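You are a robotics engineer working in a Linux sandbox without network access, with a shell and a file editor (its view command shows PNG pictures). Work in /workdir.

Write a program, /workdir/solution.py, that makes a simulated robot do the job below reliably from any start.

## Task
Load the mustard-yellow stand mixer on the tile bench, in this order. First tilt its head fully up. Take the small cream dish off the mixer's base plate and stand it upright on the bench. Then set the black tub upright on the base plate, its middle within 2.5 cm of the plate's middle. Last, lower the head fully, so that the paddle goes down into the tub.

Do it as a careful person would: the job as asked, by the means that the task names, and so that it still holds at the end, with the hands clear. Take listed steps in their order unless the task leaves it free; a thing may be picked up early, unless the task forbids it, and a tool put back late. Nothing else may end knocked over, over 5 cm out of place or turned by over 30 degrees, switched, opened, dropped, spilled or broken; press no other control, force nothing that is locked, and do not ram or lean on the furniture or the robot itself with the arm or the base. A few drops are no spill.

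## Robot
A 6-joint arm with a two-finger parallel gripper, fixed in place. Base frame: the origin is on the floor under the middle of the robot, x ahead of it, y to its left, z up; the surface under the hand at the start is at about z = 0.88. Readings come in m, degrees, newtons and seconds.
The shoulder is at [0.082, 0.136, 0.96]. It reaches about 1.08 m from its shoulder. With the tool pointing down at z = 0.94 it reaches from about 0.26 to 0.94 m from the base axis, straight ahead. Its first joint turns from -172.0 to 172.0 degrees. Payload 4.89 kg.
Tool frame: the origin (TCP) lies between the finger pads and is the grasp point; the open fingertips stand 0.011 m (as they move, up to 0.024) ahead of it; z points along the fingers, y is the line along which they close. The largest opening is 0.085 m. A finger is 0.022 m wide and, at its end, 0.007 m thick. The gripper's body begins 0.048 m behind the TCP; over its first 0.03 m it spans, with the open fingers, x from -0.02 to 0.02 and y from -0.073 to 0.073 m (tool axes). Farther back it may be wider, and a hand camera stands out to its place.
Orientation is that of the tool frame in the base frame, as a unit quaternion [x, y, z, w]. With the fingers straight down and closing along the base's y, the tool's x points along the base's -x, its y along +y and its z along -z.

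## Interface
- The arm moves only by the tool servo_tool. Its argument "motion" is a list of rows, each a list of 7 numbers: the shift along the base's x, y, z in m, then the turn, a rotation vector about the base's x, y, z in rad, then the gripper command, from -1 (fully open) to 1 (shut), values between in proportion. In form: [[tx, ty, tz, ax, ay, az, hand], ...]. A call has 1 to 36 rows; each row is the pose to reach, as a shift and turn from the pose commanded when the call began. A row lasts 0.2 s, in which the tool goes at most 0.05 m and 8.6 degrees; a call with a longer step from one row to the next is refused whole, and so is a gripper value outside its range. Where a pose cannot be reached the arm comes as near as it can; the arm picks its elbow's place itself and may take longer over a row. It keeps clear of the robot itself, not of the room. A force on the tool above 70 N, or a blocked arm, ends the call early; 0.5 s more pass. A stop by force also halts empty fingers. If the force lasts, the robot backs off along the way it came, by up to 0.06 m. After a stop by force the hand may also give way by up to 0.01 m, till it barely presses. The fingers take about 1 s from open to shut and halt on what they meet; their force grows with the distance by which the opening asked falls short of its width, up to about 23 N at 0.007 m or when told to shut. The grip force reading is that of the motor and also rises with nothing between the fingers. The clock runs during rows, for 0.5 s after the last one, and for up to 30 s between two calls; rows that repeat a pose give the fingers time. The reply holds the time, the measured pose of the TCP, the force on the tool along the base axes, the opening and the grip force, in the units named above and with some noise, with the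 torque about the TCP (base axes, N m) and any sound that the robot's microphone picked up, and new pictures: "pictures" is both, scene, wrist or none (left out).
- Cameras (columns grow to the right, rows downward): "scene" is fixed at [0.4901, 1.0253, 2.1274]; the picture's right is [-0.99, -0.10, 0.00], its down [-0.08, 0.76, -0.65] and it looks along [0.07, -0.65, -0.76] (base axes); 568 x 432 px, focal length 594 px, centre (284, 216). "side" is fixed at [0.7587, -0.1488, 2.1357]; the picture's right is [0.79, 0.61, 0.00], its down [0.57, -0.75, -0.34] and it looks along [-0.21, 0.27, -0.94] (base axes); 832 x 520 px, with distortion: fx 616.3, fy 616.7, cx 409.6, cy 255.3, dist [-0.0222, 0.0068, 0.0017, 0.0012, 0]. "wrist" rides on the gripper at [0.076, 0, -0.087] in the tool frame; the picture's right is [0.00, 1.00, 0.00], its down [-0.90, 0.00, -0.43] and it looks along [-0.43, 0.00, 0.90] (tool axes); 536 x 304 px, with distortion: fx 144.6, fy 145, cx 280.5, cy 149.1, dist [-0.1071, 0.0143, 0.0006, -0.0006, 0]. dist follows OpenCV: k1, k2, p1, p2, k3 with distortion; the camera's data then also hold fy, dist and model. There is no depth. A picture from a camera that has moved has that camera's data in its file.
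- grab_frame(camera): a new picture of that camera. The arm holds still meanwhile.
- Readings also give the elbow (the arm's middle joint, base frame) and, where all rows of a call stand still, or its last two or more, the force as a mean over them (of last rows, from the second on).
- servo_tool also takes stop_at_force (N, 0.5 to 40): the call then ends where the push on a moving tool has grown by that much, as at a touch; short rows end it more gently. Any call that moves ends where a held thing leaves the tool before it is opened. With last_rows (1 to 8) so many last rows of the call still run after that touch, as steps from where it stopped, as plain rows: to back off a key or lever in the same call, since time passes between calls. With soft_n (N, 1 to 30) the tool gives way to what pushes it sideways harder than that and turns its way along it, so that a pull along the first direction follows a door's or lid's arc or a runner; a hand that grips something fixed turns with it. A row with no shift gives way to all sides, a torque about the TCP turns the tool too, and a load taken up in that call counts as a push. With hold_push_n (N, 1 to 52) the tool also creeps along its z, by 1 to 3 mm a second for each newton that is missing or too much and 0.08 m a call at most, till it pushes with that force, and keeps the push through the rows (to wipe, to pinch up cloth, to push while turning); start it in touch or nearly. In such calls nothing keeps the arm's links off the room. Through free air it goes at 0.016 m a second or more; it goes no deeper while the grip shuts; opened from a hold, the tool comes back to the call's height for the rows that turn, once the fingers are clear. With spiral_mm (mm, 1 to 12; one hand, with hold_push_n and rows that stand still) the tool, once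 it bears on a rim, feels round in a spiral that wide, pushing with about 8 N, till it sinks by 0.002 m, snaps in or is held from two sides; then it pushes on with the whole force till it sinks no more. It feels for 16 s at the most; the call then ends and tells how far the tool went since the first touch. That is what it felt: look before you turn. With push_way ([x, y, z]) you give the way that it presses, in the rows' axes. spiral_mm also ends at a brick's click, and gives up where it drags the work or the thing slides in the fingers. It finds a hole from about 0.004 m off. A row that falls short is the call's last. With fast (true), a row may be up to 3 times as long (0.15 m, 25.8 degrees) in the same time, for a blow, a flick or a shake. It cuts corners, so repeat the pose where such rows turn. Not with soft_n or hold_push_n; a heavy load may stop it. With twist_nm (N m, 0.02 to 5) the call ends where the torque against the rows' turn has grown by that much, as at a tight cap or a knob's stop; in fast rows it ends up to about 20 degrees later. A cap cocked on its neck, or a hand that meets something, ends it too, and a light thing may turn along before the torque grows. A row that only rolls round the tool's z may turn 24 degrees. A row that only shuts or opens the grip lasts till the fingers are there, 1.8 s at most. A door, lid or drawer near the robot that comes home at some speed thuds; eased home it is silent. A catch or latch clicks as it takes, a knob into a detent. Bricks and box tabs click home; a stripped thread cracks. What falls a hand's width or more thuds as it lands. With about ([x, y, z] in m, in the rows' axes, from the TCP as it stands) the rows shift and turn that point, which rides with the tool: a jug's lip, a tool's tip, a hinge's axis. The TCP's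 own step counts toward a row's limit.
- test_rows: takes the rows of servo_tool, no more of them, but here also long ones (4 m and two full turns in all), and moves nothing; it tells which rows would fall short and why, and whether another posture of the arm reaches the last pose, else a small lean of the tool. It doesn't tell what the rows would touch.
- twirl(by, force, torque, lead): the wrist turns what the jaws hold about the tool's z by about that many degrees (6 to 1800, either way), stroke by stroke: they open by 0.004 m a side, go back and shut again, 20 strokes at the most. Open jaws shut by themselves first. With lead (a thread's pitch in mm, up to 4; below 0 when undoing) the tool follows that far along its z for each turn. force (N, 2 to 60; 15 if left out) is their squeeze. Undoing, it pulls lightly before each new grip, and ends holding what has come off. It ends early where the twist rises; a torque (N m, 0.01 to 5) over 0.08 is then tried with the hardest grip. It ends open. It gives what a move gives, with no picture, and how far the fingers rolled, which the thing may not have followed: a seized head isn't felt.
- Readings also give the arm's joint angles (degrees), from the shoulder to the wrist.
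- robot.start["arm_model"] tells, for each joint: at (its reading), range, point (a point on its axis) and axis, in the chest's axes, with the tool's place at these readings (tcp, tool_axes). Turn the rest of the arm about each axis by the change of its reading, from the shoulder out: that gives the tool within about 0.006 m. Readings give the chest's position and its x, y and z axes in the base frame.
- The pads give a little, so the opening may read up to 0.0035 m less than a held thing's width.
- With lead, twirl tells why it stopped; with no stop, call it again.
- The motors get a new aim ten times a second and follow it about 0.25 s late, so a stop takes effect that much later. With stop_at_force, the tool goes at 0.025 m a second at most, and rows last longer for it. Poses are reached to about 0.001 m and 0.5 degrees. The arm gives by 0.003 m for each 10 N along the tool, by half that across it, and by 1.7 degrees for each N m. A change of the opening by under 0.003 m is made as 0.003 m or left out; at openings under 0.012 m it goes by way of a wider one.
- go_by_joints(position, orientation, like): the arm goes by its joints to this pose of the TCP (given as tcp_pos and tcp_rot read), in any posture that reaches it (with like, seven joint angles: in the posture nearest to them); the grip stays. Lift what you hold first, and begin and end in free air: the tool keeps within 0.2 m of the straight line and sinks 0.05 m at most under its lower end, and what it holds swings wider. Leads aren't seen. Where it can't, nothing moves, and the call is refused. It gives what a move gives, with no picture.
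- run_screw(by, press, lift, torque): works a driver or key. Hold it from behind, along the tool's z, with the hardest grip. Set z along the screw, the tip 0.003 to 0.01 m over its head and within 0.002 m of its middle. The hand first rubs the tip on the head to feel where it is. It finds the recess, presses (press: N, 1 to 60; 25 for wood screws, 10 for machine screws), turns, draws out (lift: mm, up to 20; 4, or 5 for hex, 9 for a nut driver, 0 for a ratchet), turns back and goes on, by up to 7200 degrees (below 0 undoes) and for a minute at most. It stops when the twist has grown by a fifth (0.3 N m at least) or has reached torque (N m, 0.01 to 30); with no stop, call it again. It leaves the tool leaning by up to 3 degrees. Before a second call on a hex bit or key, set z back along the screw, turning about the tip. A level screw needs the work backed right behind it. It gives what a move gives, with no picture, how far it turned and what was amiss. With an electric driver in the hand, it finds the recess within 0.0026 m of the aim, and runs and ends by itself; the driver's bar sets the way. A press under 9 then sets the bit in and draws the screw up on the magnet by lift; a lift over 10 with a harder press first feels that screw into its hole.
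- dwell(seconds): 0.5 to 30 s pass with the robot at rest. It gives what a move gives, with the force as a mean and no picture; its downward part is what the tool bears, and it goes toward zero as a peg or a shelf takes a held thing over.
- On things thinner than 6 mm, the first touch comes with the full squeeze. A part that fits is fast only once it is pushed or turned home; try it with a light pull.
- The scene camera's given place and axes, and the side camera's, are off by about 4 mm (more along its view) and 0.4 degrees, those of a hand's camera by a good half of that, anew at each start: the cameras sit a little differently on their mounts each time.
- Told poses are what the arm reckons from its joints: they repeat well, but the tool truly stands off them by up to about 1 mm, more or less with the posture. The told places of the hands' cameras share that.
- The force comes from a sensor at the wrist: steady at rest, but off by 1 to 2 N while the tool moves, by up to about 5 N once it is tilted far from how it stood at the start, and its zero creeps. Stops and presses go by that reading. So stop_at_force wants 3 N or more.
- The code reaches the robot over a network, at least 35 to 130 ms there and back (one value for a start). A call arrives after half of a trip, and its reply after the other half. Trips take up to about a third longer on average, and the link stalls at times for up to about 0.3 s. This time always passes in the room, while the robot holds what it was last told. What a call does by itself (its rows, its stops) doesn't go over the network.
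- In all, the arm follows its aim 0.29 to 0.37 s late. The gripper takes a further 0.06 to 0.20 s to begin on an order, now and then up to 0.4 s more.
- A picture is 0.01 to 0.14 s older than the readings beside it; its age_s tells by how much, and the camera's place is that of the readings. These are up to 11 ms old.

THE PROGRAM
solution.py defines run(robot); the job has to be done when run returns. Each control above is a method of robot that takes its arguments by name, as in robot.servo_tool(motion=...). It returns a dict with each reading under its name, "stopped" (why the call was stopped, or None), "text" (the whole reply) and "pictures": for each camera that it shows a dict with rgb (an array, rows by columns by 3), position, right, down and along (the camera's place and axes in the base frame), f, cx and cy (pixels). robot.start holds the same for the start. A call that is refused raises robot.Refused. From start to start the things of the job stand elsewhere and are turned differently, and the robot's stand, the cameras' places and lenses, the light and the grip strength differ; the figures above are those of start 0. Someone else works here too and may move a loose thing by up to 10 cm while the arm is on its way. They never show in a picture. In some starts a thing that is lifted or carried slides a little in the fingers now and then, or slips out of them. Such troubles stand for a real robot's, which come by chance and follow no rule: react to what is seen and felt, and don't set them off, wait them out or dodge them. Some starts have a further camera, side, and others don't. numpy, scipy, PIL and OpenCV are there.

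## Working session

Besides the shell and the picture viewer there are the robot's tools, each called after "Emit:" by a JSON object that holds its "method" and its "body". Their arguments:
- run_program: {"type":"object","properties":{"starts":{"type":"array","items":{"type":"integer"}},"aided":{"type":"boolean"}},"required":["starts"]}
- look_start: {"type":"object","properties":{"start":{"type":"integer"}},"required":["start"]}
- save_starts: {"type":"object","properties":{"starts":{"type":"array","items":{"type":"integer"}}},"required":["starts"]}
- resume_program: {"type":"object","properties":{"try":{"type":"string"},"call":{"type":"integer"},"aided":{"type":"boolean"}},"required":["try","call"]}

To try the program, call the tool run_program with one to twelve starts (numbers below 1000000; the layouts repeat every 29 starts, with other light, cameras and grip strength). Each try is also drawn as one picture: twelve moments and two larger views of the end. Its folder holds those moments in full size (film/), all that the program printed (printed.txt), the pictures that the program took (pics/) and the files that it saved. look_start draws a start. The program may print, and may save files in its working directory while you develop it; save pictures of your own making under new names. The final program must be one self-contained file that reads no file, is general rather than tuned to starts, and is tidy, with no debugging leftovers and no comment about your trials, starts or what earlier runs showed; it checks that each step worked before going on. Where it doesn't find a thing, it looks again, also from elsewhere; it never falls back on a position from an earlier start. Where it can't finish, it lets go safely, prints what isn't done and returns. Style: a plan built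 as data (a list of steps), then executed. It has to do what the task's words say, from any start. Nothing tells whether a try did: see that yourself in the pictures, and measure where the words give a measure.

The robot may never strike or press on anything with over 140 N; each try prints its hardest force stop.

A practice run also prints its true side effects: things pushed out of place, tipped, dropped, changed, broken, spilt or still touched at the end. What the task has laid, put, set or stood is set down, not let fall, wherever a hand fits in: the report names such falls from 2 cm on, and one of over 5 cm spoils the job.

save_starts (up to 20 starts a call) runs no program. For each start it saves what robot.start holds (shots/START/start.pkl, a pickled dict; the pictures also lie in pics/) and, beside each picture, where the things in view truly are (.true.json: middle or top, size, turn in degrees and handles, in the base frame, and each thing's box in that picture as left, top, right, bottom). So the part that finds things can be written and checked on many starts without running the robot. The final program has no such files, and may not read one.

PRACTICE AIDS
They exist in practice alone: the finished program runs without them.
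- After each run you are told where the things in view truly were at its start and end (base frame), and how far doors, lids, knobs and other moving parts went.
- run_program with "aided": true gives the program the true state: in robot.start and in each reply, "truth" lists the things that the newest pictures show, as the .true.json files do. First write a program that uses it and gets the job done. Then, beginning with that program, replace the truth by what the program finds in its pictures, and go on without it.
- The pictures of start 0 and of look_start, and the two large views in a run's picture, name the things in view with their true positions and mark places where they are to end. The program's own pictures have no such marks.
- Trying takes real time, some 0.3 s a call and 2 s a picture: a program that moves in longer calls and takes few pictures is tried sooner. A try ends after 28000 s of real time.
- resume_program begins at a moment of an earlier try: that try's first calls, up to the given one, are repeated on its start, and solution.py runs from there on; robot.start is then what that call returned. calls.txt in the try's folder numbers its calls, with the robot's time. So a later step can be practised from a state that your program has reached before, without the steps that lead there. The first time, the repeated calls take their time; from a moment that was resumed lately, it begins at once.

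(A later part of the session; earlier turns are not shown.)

View /workdir/runs/019_start8724/film.png

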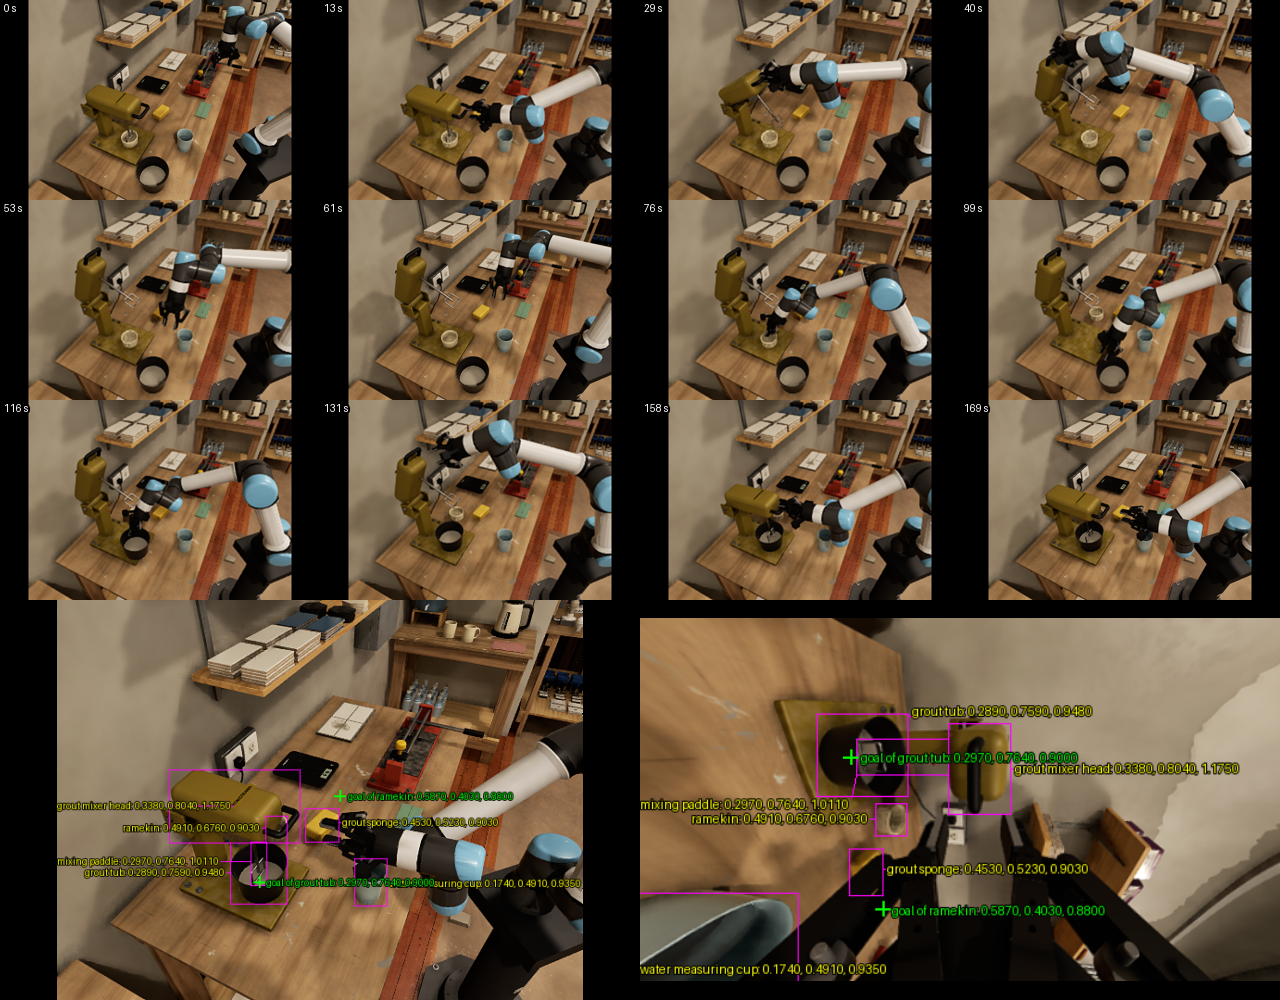

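Emit:
{"method": "run_program", "body": {"starts": [14500,14501,14502,14504,14505,14506,14507,14509,14511,14512]}}

```text
start 14500: the program ran to its end; ended at 167 s after 89 calls; force stops 0; side effects: none; picture: runs/020_start14500/film.png
truly, at the start (base frame, m): grout mixer head middle [0.758, 0.28, 1.175], turned to -0.0 degrees (shut 0.0, open 65.0); ramekin middle [0.7, 0.28, 0.923], turned 180.0 degrees; tile bench top top [0.65, -0.18, 0.88], turned -90.0 degrees; grout tub middle [0.408, 0.338, 0.928], turned -168.0 degrees; grout mixer base top [0.7, 0.28, 0.9], turned -90.0 degrees; water measuring cup middle [0.332, 0.07, 0.935], turned 180.0 degrees; wall tile middle [0.82, -0.046, 1.364], turned -91.0 degrees; grout sponge middle [0.64, 0.0, 0.903]; wall tile middle [0.821, -0.046, 1.372], turned -90.0 degrees; mixing paddle middle [0.7, 0.28, 1.011], turned to -0.0 degrees (shut 0.0, open 360.0); wall tile middle [0.819, -0.047, 1.38], turned -89.0 degrees; wall tile middle [0.821, -0.048, 1.388], turned -89.0 degrees; wall tile middle [0.82, -0.048, 1.396], turned -89.0 degrees; marked green tile middle [0.4, -0.16, 0.884], turned -90.0 degrees; grout mixer switch middle [0.86, 0.232, 1.024], turned to -0.0 degrees (shut 0.0, open 48.0); wall tile middle [0.82, -0.219, 1.364], turned -91.0 degrees
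truly, at the end (base frame, m): grout mixer head middle [0.758, 0.28, 1.175], turned to -0.0 degrees (shut 0.0, open 65.0); ramekin middle [0.521, 0.136, 0.903], turned -150.0 degrees; tile bench top top [0.65, -0.18, 0.88], turned -90.0 degrees; grout tub middle [0.693, 0.282, 0.948], turned -170.0 degrees; grout mixer base top [0.7, 0.28, 0.9], turned -90.0 degrees; mixing paddle middle [0.7, 0.28, 1.011], turned to -0.0 degrees (shut 0.0, open 360.0); water measuring cup middle [0.332, 0.07, 0.935], turned 180.0 degrees; grout mixer switch middle [0.86, 0.232, 1.024], turned to -0.0 degrees (shut 0.0, open 48.0); grout sponge middle [0.64, 0.0, 0.903]
truly, parts that move: grout mixer head turns from 0 (shut) to 65 (open) degrees: -0 at the start, -0 to 65 on the way, -0 at the end; mixing paddle turns from 0 (shut) to 360 (open) degrees: -0 at the start, -0 to -0 on the way, -0 at the end; grout mixer switch turns from 0 (shut) to 48 (open) degrees: -0 at the start, -0 to -0 on the way, -0 at the end; scoring carriage slides from 0 (shut) to 300 (open) mm: 0 at the start, 0 to 0 on the way, 0 at the end; kitchen scale tare button slides from 0 (shut) to 2 (open) mm: -0 at the start, -0 to -0 on the way, -0 at the end
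The mixer is loaded.

start 14501: the program ran to its end; ended at 173 s after 98 calls; force stops 0; side effects: none; picture: runs/020_start14501/film.png
truly, at the start (base frame, m): grout mixer head middle [0.758, 0.28, 1.175], turned to -0.0 degrees (shut 0.0, open 65.0); ramekin middle [0.7, 0.28, 0.923], turned 180.0 degrees; tile bench top top [0.65, -0.18, 0.88], turned -90.0 degrees; grout tub middle [0.406, 0.315, 0.928], turned 77.0 degrees; grout mixer base top [0.7, 0.28, 0.9], turned -90.0 degrees; water measuring cup middle [0.42, 0.124, 0.935], turned 180.0 degrees; wall tile middle [0.82, -0.046, 1.364], turned -91.0 degrees; grout sponge middle [0.64, 0.0, 0.903]; wall tile middle [0.821, -0.046, 1.372], turned -90.0 degrees; wall tile middle [0.819, -0.047, 1.38], turned -89.0 degrees; mixing paddle middle [0.7, 0.28, 1.011], turned to -0.0 degrees (shut 0.0, open 360.0); wall tile middle [0.821, -0.048, 1.388], turned -89.0 degrees; wall tile middle [0.82, -0.048, 1.396], turned -89.0 degrees; marked green tile middle [0.4, -0.16, 0.884], turned -90.0 degrees; wall tile middle [0.82, -0.219, 1.364], turned -91.0 degrees; wall tile middle [0.823, -0.217, 1.372], turned -89.0 degrees
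truly, at the end (base frame, m): grout mixer head middle [0.758, 0.28, 1.175], turned to -0.0 degrees (shut 0.0, open 65.0); ramekin middle [0.774, 0.084, 0.903], turned 176.0 degrees; tile bench top top [0.65, -0.18, 0.88], turned -90.0 degrees; grout tub middle [0.693, 0.282, 0.948], turned 31.0 degrees; grout mixer base top [0.7, 0.28, 0.9], turned -90.0 degrees; mixing paddle middle [0.7, 0.28, 1.011], turned to -0.0 degrees (shut 0.0, open 360.0); water measuring cup middle [0.42, 0.124, 0.935], turned 180.0 degrees; grout sponge middle [0.64, 0.0, 0.903]
truly, parts that move: grout mixer head turns from 0 (shut) to 65 (open) degrees: -0 at the start, -0 to 65 on the way, -0 at the end; mixing paddle turns from 0 (shut) to 360 (open) degrees: -0 at the start, -0 to -0 on the way, -0 at the end; grout mixer switch turns from 0 (shut) to 48 (open) degrees: -0 at the start, -0 to -0 on the way, -0 at the end; scoring carriage slides from 0 (shut) to 300 (open) mm: 0 at the start, 0 to 0 on the way, 0 at the end
Trying to stand the dish on the bench: the fingers are not astride the dish's rim
The mixer is loaded.

start 14502: the program ran to its end; ended at 164 s after 91 calls; force stops 0; side effects: none; picture: runs/020_start14502/film.png
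truly, at the start (base frame, m): grout mixer head middle [0.758, 0.38, 1.175], turned to -0.0 degrees (shut 0.0, open 65.0); ramekin middle [0.7, 0.38, 0.923], turned 180.0 degrees; tile bench top top [0.65, -0.08, 0.88], turned -90.0 degrees; grout tub middle [0.481, 0.5, 0.928], turned 84.0 degrees; grout mixer base top [0.7, 0.38, 0.9], turned -90.0 degrees; wall tile middle [0.82, 0.054, 1.364], turned -91.0 degrees; wall tile middle [0.821, 0.054, 1.372], turned -90.0 degrees; wall tile middle [0.819, 0.053, 1.38], turned -89.0 degrees; grout sponge middle [0.64, 0.1, 0.903]; wall tile middle [0.821, 0.052, 1.388], turned -89.0 degrees; wall tile middle [0.82, 0.052, 1.396], turned -89.0 degrees; water measuring cup middle [0.42, 0.338, 0.935], turned 180.0 degrees; mixing paddle middle [0.7, 0.38, 1.011], turned to -0.0 degrees (shut 0.0, open 360.0); marked green tile middle [0.4, -0.06, 0.884], turned -90.0 degrees; wall tile middle [0.82, -0.119, 1.364], turned -91.0 degrees; wall tile middle [0.823, -0.117, 1.372], turned -89.0 degrees
truly, at the end (base frame, m): grout mixer head middle [0.758, 0.38, 1.175], turned to -0.0 degrees (shut 0.0, open 65.0); ramekin middle [0.52, 0.23, 0.903], turned -174.0 degrees; tile bench top top [0.65, -0.08, 0.88], turned -90.0 degrees; grout tub middle [0.688, 0.379, 0.948], turned 55.0 degrees; grout mixer base top [0.7, 0.38, 0.9], turned -90.0 degrees; water measuring cup middle [0.42, 0.338, 0.935], turned 180.0 degrees; mixing paddle middle [0.7, 0.38, 1.011], turned to -0.0 degrees (shut 0.0, open 360.0); grout mixer switch middle [0.86, 0.332, 1.024], turned to -0.0 degrees (shut 0.0, open 48.0); grout sponge middle [0.64, 0.1, 0.903]
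truly, parts that move: grout mixer head turns from 0 (shut) to 65 (open) degrees: -0 at the start, -0 to 65 on the way, -0 at the end; mixing paddle turns from 0 (shut) to 360 (open) degrees: -0 at the start, -0 to -0 on the way, -0 at the end; grout mixer switch turns from 0 (shut) to 48 (open) degrees: -0 at the start, -0 to -0 on the way, -0 at the end; scoring carriage slides from 0 (shut) to 300 (open) mm: 0 at the start, 0 to 0 on the way, 0 at the end; kitchen scale tare button slides from 0 (shut) to 2 (open) mm: -0 at the start, -0 to -0 on the way, -0 at the end
The mixer is loaded.

start 14504: the program ran to its end; ended at 191 s after 108 calls; force stops 0; side effects: none; picture: runs/020_start14504/film.png
truly, at the start (base frame, m): grout mixer head middle [0.734, -0.338, 1.175], turned to -0.0 degrees (shut 0.0, open 65.0); ramekin middle [0.693, -0.297, 0.923], turned 135.0 degrees; tile bench top top [0.332, -0.587, 0.88], turned -135.0 degrees; grout tub middle [0.575, 0.023, 0.928], turned -16.0 degrees; grout mixer base top [0.693, -0.297, 0.9], turned -135.0 degrees; vice jaw middle [0.763, 0.326, 0.95], slid to -0.0 (shut 0.0, open 0.08); vice screw bar middle [0.711, 0.378, 0.926], turned to -0.0 degrees (shut 0.0, open 200.0)
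truly, at the end (base frame, m): grout mixer head middle [0.734, -0.338, 1.175], turned to -0.0 degrees (shut 0.0, open 65.0); ramekin middle [0.605, -0.491, 0.903], turned 118.0 degrees; tile bench top top [0.332, -0.587, 0.88], turned -135.0 degrees; grout tub middle [0.688, -0.292, 0.948], turned -38.0 degrees; grout mixer base top [0.693, -0.297, 0.9], turned -135.0 degrees; mixing paddle middle [0.693, -0.297, 1.011], turned to -0.0 degrees (shut 0.0, open 360.0); water measuring cup middle [0.403, -0.304, 0.935], turned 135.0 degrees; grout mixer switch middle [0.772, -0.444, 1.024], turned to -0.0 degrees (shut 0.0, open 48.0); grout sponge middle [0.453, -0.453, 0.903]
truly, parts that move: grout mixer head turns from 0 (shut) to 65 (open) degrees: -0 at the start, -0 to 65 on the way, -0 at the end; vice jaw slides from 0 (shut) to 80 (open) mm: -0 at the start, -0 to -0 on the way, -0 at the end; vice screw bar turns from 0 (shut) to 200 (open) degrees: -0 at the start, -0 to -0 on the way, -0 at the end; mixing paddle turns from 0 (shut) to 360 (open) degrees: -0 at the start, -0 to -0 on the way, -0 at the end; grout mixer switch turns from 0 (shut) to 48 (open) degrees: -0 at the start, -0 to -0 on the way, -0 at the end; scoring carriage slides from 0 (shut) to 300 (open) mm: 0 at the start, 0 to 0 on the way, 0 at the end; kitchen scale tare button slides from 0 (shut) to 2 (open) mm: -0 at the start, -0 to -0 on the way, -0 at the end
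The mixer is loaded.

start 14505: the program ran to its end; ended at 172 s after 92 calls; force stops 0; side effects: none; picture: runs/020_start14505/film.png
truly, at the start (base frame, m): grout mixer head middle [0.734, -0.338, 1.175], turned to -0.0 degrees (shut 0.0, open 65.0); ramekin middle [0.693, -0.297, 0.923], turned 135.0 degrees; tile bench top top [0.332, -0.587, 0.88], turned -135.0 degrees; grout tub middle [0.622, 0.033, 0.928], turned -109.0 degrees; grout mixer base top [0.693, -0.297, 0.9], turned -135.0 degrees; vice jaw middle [0.763, 0.326, 0.95], slid to -0.0 (shut 0.0, open 0.08); vice screw bar middle [0.711, 0.378, 0.926], turned to -0.0 degrees (shut 0.0, open 200.0)
truly, at the end (base frame, m): grout mixer head middle [0.734, -0.338, 1.175], turned to -0.0 degrees (shut 0.0, open 65.0); ramekin middle [0.609, -0.5, 0.903], turned 118.0 degrees; tile bench top top [0.332, -0.587, 0.88], turned -135.0 degrees; grout tub middle [0.683, -0.295, 0.948], turned -121.0 degrees; grout mixer base top [0.693, -0.297, 0.9], turned -135.0 degrees; mixing paddle middle [0.693, -0.297, 1.011], turned to -0.0 degrees (shut 0.0, open 360.0); water measuring cup middle [0.377, -0.217, 0.935], turned 135.0 degrees; grout mixer switch middle [0.772, -0.444, 1.024], turned to -0.0 degrees (shut 0.0, open 48.0); grout sponge middle [0.453, -0.453, 0.903]
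truly, parts that move: grout mixer head turns from 0 (shut) to 65 (open) degrees: -0 at the start, -0 to 65 on the way, -0 at the end; vice jaw slides from 0 (shut) to 80 (open) mm: -0 at the start, -0 to -0 on the way, -0 at the end; vice screw bar turns from 0 (shut) to 200 (open) degrees: -0 at the start, -0 to -0 on the way, -0 at the end; mixing paddle turns from 0 (shut) to 360 (open) degrees: -0 at the start, -0 to -0 on the way, -0 at the end; grout mixer switch turns from 0 (shut) to 48 (open) degrees: -0 at the start, -0 to -0 on the way, -0 at the end; scoring carriage slides from 0 (shut) to 300 (open) mm: 0 at the start, 0 to 0 on the way, 0 at the end; kitchen scale tare button slides from 0 (shut) to 2 (open) mm: -0 at the start, -0 to -0 on the way, -0 at the end
The mixer is loaded.

start 14506: the program ran to its end; ended at 167 s after 91 calls; force stops 0; side effects: none; picture: runs/020_start14506/film.png
truly, at the start (base frame, m): grout mixer head middle [0.758, 0.28, 1.175], turned to -0.0 degrees (shut 0.0, open 65.0); ramekin middle [0.7, 0.28, 0.923], turned 180.0 degrees; tile bench top top [0.65, -0.18, 0.88], turned -90.0 degrees; grout tub middle [0.52, 0.381, 0.928], turned 159.0 degrees; grout mixer base top [0.7, 0.28, 0.9], turned -90.0 degrees; water measuring cup middle [0.42, 0.027, 0.935], turned 180.0 degrees; wall tile middle [0.82, -0.046, 1.364], turned -91.0 degrees; grout sponge middle [0.64, 0.0, 0.903]; wall tile middle [0.821, -0.046, 1.372], turned -90.0 degrees; mixing paddle middle [0.7, 0.28, 1.011], turned to -0.0 degrees (shut 0.0, open 360.0); wall tile middle [0.819, -0.047, 1.38], turned -89.0 degrees; wall tile middle [0.821, -0.048, 1.388], turned -89.0 degrees; wall tile middle [0.82,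 -0.048, 1.396], turned -89.0 degrees; marked green tile middle [0.4, -0.16, 0.884], turned -90.0 degrees; grout mixer switch middle [0.86, 0.232, 1.024], turned to -0.0 degrees (shut 0.0, open 48.0); wall tile middle [0.82, -0.219, 1.364], turned -91.0 degrees
truly, at the end (base frame, m): grout mixer head middle [0.758, 0.28, 1.175], turned to -0.0 degrees (shut 0.0, open 65.0); ramekin middle [0.784, 0.079, 0.903], turned 159.0 degrees; tile bench top top [0.65, -0.18, 0.88], turned -90.0 degrees; grout tub middle [0.696, 0.277, 0.948], turned 155.0 degrees; grout mixer base top [0.7, 0.28, 0.9], turned -90.0 degrees; mixing paddle middle [0.7, 0.28, 1.011], turned to -0.0 degrees (shut 0.0, open 360.0); water measuring cup middle [0.42, 0.027, 0.935], turned 180.0 degrees; grout mixer switch middle [0.86, 0.232, 1.024], turned to -0.0 degrees (shut 0.0, open 48.0); grout sponge middle [0.64, 0.0, 0.903]
truly, parts that move: grout mixer head turns from 0 (shut) to 65 (open) degrees: -0 at the start, -0 to 65 on the way, -0 at the end; mixing paddle turns from 0 (shut) to 360 (open) degrees: -0 at the start, -0 to -0 on the way, -0 at the end; grout mixer switch turns from 0 (shut) to 48 (open) degrees: -0 at the start, -0 to -0 on the way, -0 at the end; scoring carriage slides from 0 (shut) to 300 (open) mm: 0 at the start, 0 to 0 on the way, 0 at the end; kitchen scale tare button slides from 0 (shut) to 2 (open) mm: -0 at the start, -0 to -0 on the way, -0 at the end
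The mixer is loaded.

start 14507: the program ran to its end; ended at 162 s after 91 calls; force stops 0; side effects: none; picture: runs/020_start14507/film.png
truly, at the start (base frame, m): grout mixer head middle [0.804, -0.267, 1.175], turned to -0.0 degrees (shut 0.0, open 65.0); ramekin middle [0.764, -0.226, 0.923], turned 135.0 degrees; tile bench top top [0.403, -0.516, 0.88], turned -135.0 degrees; grout tub middle [0.503, -0.066, 0.928], turned -74.0 degrees; grout mixer base top [0.764, -0.226, 0.9], turned -135.0 degrees
truly, at the end (base frame, m): grout mixer head middle [0.804, -0.267, 1.175], turned to -0.0 degrees (shut 0.0, open 65.0); ramekin middle [0.738, 0.008, 0.903], turned 143.0 degrees; tile bench top top [0.403, -0.516, 0.88], turned -135.0 degrees; grout tub middle [0.761, -0.223, 0.948], turned -118.0 degrees; grout mixer base top [0.764, -0.226, 0.9], turned -135.0 degrees; mixing paddle middle [0.764, -0.226, 1.011], turned to -0.0 degrees (shut 0.0, open 360.0); water measuring cup middle [0.379, -0.215, 0.935], turned 135.0 degrees; grout mixer switch middle [0.843, -0.373, 1.024], turned to -0.0 degrees (shut 0.0, open 48.0); grout sponge middle [0.523, -0.382, 0.903]
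truly, parts that move: grout mixer head turns from 0 (shut) to 65 (open) degrees: -0 at the start, -0 to 65 on the way, -0 at the end; mixing paddle turns from 0 (shut) to 360 (open) degrees: -0 at the start, -0 to -0 on the way, -0 at the end; grout mixer switch turns from 0 (shut) to 48 (open) degrees: -0 at the start, -0 to -0 on the way, -0 at the end; scoring carriage slides from 0 (shut) to 300 (open) mm: 0 at the start, 0 to 0 on the way, 0 at the end; sprung stem of the scoring wheel slides from 0 (shut) to 4 (open) mm: -0 at the start, -0 to -0 on the way, -0 at the end; kitchen scale tare button slides from 0 (shut) to 2 (open) mm: -0 at the start, -0 to -0 on the way, -0 at the end; vice jaw slides from 0 (shut) to 80 (open) mm: -0 at the start, -0 to -0 on the way, -0 at the end; vice screw bar turns from 0 (shut) to 200 (open) degrees: -0 at the start, -0 to -0 on the way, -0 at the end
The mixer is loaded.

start 14509: the program ran to its end; ended at 151 s after 92 calls; force stops 0; side effects: none; picture: runs/020_start14509/film.png
truly, at the start (base frame, m): grout mixer head middle [0.808, 0.33, 1.175], turned to -0.0 degrees (shut 0.0, open 65.0); ramekin middle [0.75, 0.33, 0.923], turned 180.0 degrees; tile bench top top [0.7, -0.13, 0.88], turned -90.0 degrees; grout tub middle [0.523, 0.329, 0.928], turned 153.0 degrees; grout mixer base top [0.75, 0.33, 0.9], turned -90.0 degrees; water measuring cup middle [0.47, 0.155, 0.935], turned 180.0 degrees; grout sponge middle [0.69, 0.05, 0.903]; wall tile middle [0.87, 0.004, 1.364], turned -91.0 degrees; marked green tile middle [0.45, -0.11, 0.884], turned -90.0 degrees; wall tile middle [0.871, 0.004, 1.372], turned -90.0 degrees; wall tile middle [0.869, 0.003, 1.38], turned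 -89.0 degrees; wall tile middle [0.871, 0.002, 1.388], turned -89.0 degrees; wall tile middle [0.87, 0.002, 1.396], turned -89.0 degrees; mixing paddle middle [0.75, 0.33, 1.011], turned to -0.0 degrees (shut 0.0, open 360.0); scoring carriage middle [0.55, -0.305, 1.011], slid to 0.0 (shut 0.0, open 0.3)
truly, at the end (base frame, m): grout mixer head middle [0.808, 0.33, 1.175], turned to -0.0 degrees (shut 0.0, open 65.0); ramekin middle [0.821, 0.139, 0.903], turned -171.0 degrees; tile bench top top [0.7, -0.13, 0.88], turned -90.0 degrees; grout tub middle [0.742, 0.336, 0.948], turned 122.0 degrees; grout mixer base top [0.75, 0.33, 0.9], turned -90.0 degrees; mixing paddle middle [0.75, 0.33, 1.011], turned to -0.0 degrees (shut 0.0, open 360.0); water measuring cup middle [0.47, 0.155, 0.935], turned 180.0 degrees; grout mixer switch middle [0.91, 0.282, 1.024], turned to -0.0 degrees (shut 0.0, open 48.0); grout sponge middle [0.69, 0.05, 0.903]
truly, parts that move: grout mixer head turns from 0 (shut) to 65 (open) degrees: -0 at the start, -0 to 65 on the way, -0 at the end; mixing paddle turns from 0 (shut) to 360 (open) degrees: -0 at the start, -0 to -0 on the way, -0 at the end; scoring carriage slides from 0 (shut) to 300 (open) mm: 0 at the start, 0 to 0 on the way, 0 at the end; grout mixer switch turns from 0 (shut) to 48 (open) degrees: -0 at the start, -0 to -0 on the way, -0 at the end; kitchen scale tare button slides from 0 (shut) to 2 (open) mm: -0 at the start, -0 to -0 on the way, -0 at the end
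The mixer is loaded.

start 14511: the program ran to its end; ended at 166 s after 91 calls; force stops 0; side effects: none; picture: runs/020_start14511/film.png
truly, at the start (base frame, m): grout mixer head middle [0.758, 0.38, 1.175], turned to -0.0 degrees (shut 0.0, open 65.0); ramekin middle [0.7, 0.38, 0.923], turned 180.0 degrees; tile bench top top [0.65, -0.08, 0.88], turned -90.0 degrees; grout tub middle [0.387, 0.512, 0.928], turned -91.0 degrees; grout mixer base top [0.7, 0.38, 0.9], turned -90.0 degrees; wall tile middle [0.82, 0.054, 1.364], turned -91.0 degrees; wall tile middle [0.821, 0.054, 1.372], turned -90.0 degrees; wall tile middle [0.819, 0.053, 1.38], turned -89.0 degrees; water measuring cup middle [0.42, 0.288, 0.935], turned 180.0 degrees; grout sponge middle [0.64, 0.1, 0.903]; wall tile middle [0.821, 0.052, 1.388], turned -89.0 degrees; wall tile middle [0.82, 0.052, 1.396], turned -89.0 degrees; mixing paddle middle [0.7, 0.38, 1.011], turned to -0.0 degrees (shut 0.0, open 360.0); marked green tile middle [0.4, -0.06, 0.884], turned -90.0 degrees; wall tile middle [0.82, -0.119, 1.364], turned -91.0 degrees; wall tile middle [0.823, -0.117, 1.372], turned -89.0 degrees
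truly, at the end (base frame, m): grout mixer head middle [0.758, 0.38, 1.175], turned to -0.0 degrees (shut 0.0, open 65.0); ramekin middle [0.775, 0.17, 0.903], turned 174.0 degrees; tile bench top top [0.65, -0.08, 0.88], turned -90.0 degrees; grout tub middle [0.696, 0.382, 0.948], turned -122.0 degrees; grout mixer base top [0.7, 0.38, 0.9], turned -90.0 degrees; mixing paddle middle [0.7, 0.38, 1.011], turned to -0.0 degrees (shut 0.0, open 360.0); water measuring cup middle [0.42, 0.288, 0.935], turned 180.0 degrees; grout mixer switch middle [0.86, 0.332, 1.024], turned to -0.0 degrees (shut 0.0, open 48.0); grout sponge middle [0.64, 0.1, 0.903]
truly, parts that move: grout mixer head turns from 0 (shut) to 65 (open) degrees: -0 at the start, -0 to 65 on the way, -0 at the end; mixing paddle turns from 0 (shut) to 360 (open) degrees: -0 at the start, -0 to -0 on the way, -0 at the end; grout mixer switch turns from 0 (shut) to 48 (open) degrees: -0 at the start, -0 to -0 on the way, -0 at the end; scoring carriage slides from 0 (shut) to 300 (open) mm: 0 at the start, 0 to 0 on the way, 0 at the end; sprung stem of the scoring wheel slides from 0 (shut) to 4 (open) mm: -0 at the start, -0 to -0 on the way, -0 at the end; kitchen scale tare button slides from 0 (shut) to 2 (open) mm: -0 at the start, -0 to -0 on the way, -0 at the end; vice jaw slides from 0 (shut) to 80 (open) mm: -0 at the start, -0 to -0 on the way, -0 at the end; vice screw bar turns from 0 (shut) to 200 (open) degrees: -0 at the start, -0 to -0 on the way, -0 at the end
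The mixer is loaded.

start 14512: the program ran to its end; ended at 168 s after 98 calls; force stops 0; side effects: none; picture: runs/020_start14512/film.png
truly, at the start (base frame, m): grout mixer head middle [0.734, -0.338, 1.175], turned to -0.0 degrees (shut 0.0, open 65.0); ramekin middle [0.693, -0.297, 0.923], turned 135.0 degrees; tile bench top top [0.332, -0.587, 0.88], turned -135.0 degrees; grout tub middle [0.483, -0.271, 0.928], turned -142.0 degrees; grout mixer base top [0.693, -0.297, 0.9], turned -135.0 degrees; vice jaw middle [0.763, 0.326, 0.95], slid to -0.0 (shut 0.0, open 0.08); vice screw bar middle [0.711, 0.378, 0.926], turned to -0.0 degrees (shut 0.0, open 200.0)
truly, at the end (base frame, m): grout mixer head middle [0.734, -0.338, 1.175], turned to -0.0 degrees (shut 0.0, open 65.0); ramekin middle [0.706, -0.057, 0.903], turned 165.0 degrees; tile bench top top [0.332, -0.587, 0.88], turned -135.0 degrees; grout tub middle [0.687, -0.292, 0.948], turned -172.0 degrees; grout mixer base top [0.693, -0.297, 0.9], turned -135.0 degrees; mixing paddle middle [0.693, -0.297, 1.011], turned to -0.0 degrees (shut 0.0, open 360.0); water measuring cup middle [0.293, -0.194, 0.935], turned 135.0 degrees; grout mixer switch middle [0.772, -0.444, 1.024], turned to -0.0 degrees (shut 0.0, open 48.0); grout sponge middle [0.453, -0.453, 0.903]
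truly, parts that move: grout mixer head turns from 0 (shut) to 65 (open) degrees: -0 at the start, -0 to 65 on the way, -0 at the end; vice jaw slides from 0 (shut) to 80 (open) mm: -0 at the start, -0 to -0 on the way, -0 at the end; vice screw bar turns from 0 (shut) to 200 (open) degrees: -0 at the start, -0 to -0 on the way, -0 at the end; mixing paddle turns from 0 (shut) to 360 (open) degrees: -0 at the start, -0 to -0 on the way, -0 at the end; grout mixer switch turns from 0 (shut) to 48 (open) degrees: -0 at the start, -0 to -0 on the way, -0 at the end; scoring carriage slides from 0 (shut) to 300 (open) mm: 0 at the start, 0 to 0 on the way, 0 at the end; kitchen scale tare button slides from 0 (shut) to 2 (open) mm: -0 at the start, -0 to -0 on the way, -0 at the end
The mixer is loaded.
```

```bash
cd /workdir; cat > seq.py <<'EOF'
import sys,glob,os
from PIL import Image, ImageDraw
d=sys.argv[1]; lo,hi=int(sys.argv[2]),int(sys.argv[3])
fs=[f for f in sorted(glob.glob(d+'/pics/*_wrist.png')) if lo<=int(os.path.basename(f)[:3])<=hi]
print([os.path.basename(f)[:3] for f in sorted(glob.glob(d+'/pics/*_wrist.png'))])
W=Image.new('RGB',(400*4,227*((len(fs)+3)//4)))
for i,f in enumerate(fs):
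    im=Image.open(f).convert('RGB').resize((400,227)); ImageDraw.Draw(im).text((4,4),os.path.basename(f)[:3],fill=(0,255,0)); W.paste(im,((i%4)*400,(i//4)*227))
W.save(sys.argv[4])
EOF
python3 seq.py runs/020_start14501 46 66 v/a.png; sed -n 44,66p runs/020_start14501/calls.txt | tr '\n' ';'; echo; python3 seq.py runs/020_start14504 46 90 v/b.png; sed -n 44,90p runs/020_start14504/calls.txt | tr '\n' ';'
```

```text
['000', '004', '031', '035', '040', '045', '051', '056', '060', '062', '073', '077', '079', '090', '095', '121']
44 70.0 s servo_tool;45 71.4 s servo_tool;46 71.5 s grab_frame;47 72.2 s test_rows;48 74.4 s servo_tool;49 74.5 s grab_frame;50 78.8 s servo_tool;51 79.0 s grab_frame;52 80.7 s servo_tool;53 82.2 s servo_tool;54 89.6 s servo_tool;55 91.4 s servo_tool;56 93.6 s servo_tool;57 95.1 s servo_tool;58 96.5 s servo_tool;59 96.6 s grab_frame;60 97.3 s test_rows;61 101.0 s servo_tool;62 101.2 s grab_frame;63 105.5 s servo_tool;64 105.6 s grab_frame;65 107.3 s servo_tool;66 109.1 s servo_tool;
['000', '005', '034', '038', '043', '048', '054', '057', '067', '072', '075', '078', '088', '092', '094', '102', '107', '132']
44 70.1 s grab_frame;45 74.4 s servo_tool;46 74.5 s grab_frame;47 76.5 s servo_tool;48 78.1 s servo_tool;49 85.9 s servo_tool;50 88.5 s servo_tool;51 90.9 s servo_tool;52 92.5 s servo_tool;53 93.8 s servo_tool;54 93.9 s grab_frame;55 94.8 s test_rows;56 99.9 s servo_tool;57 100.9 s servo_tool;58 101.0 s grab_frame;59 101.4 s test_rows;60 102.3 s servo_tool;61 102.4 s grab_frame;62 106.8 s servo_tool;63 106.9 s grab_frame;64 108.6 s servo_tool;65 110.6 s servo_tool;66 118.4 s servo_tool;67 125.3 s servo_tool;68 127.6 s servo_tool;69 129.2 s servo_tool;70 130.5 s servo_tool;71 130.6 s grab_frame;72 131.1 s test_rows;73 132.3 s servo_tool;74 132.4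 s grab_frame;75 136.7 s servo_tool;76 136.8 s grab_frame;77 138.8 s servo_tool;78 140.5 s servo_tool;79 141.7 s servo_tool;80 144.4 s servo_tool;81 146.0 s servo_tool;82 147.3 s servo_tool;83 147.4 s grab_frame;84 147.9 s test_rows;85 153.1 s servo_tool;86 154.2 s servo_tool;87 154.3 s grab_frame;88 156.2 s servo_tool;89 159.2 s servo_tool;90 160.7 s servo_tool;
```

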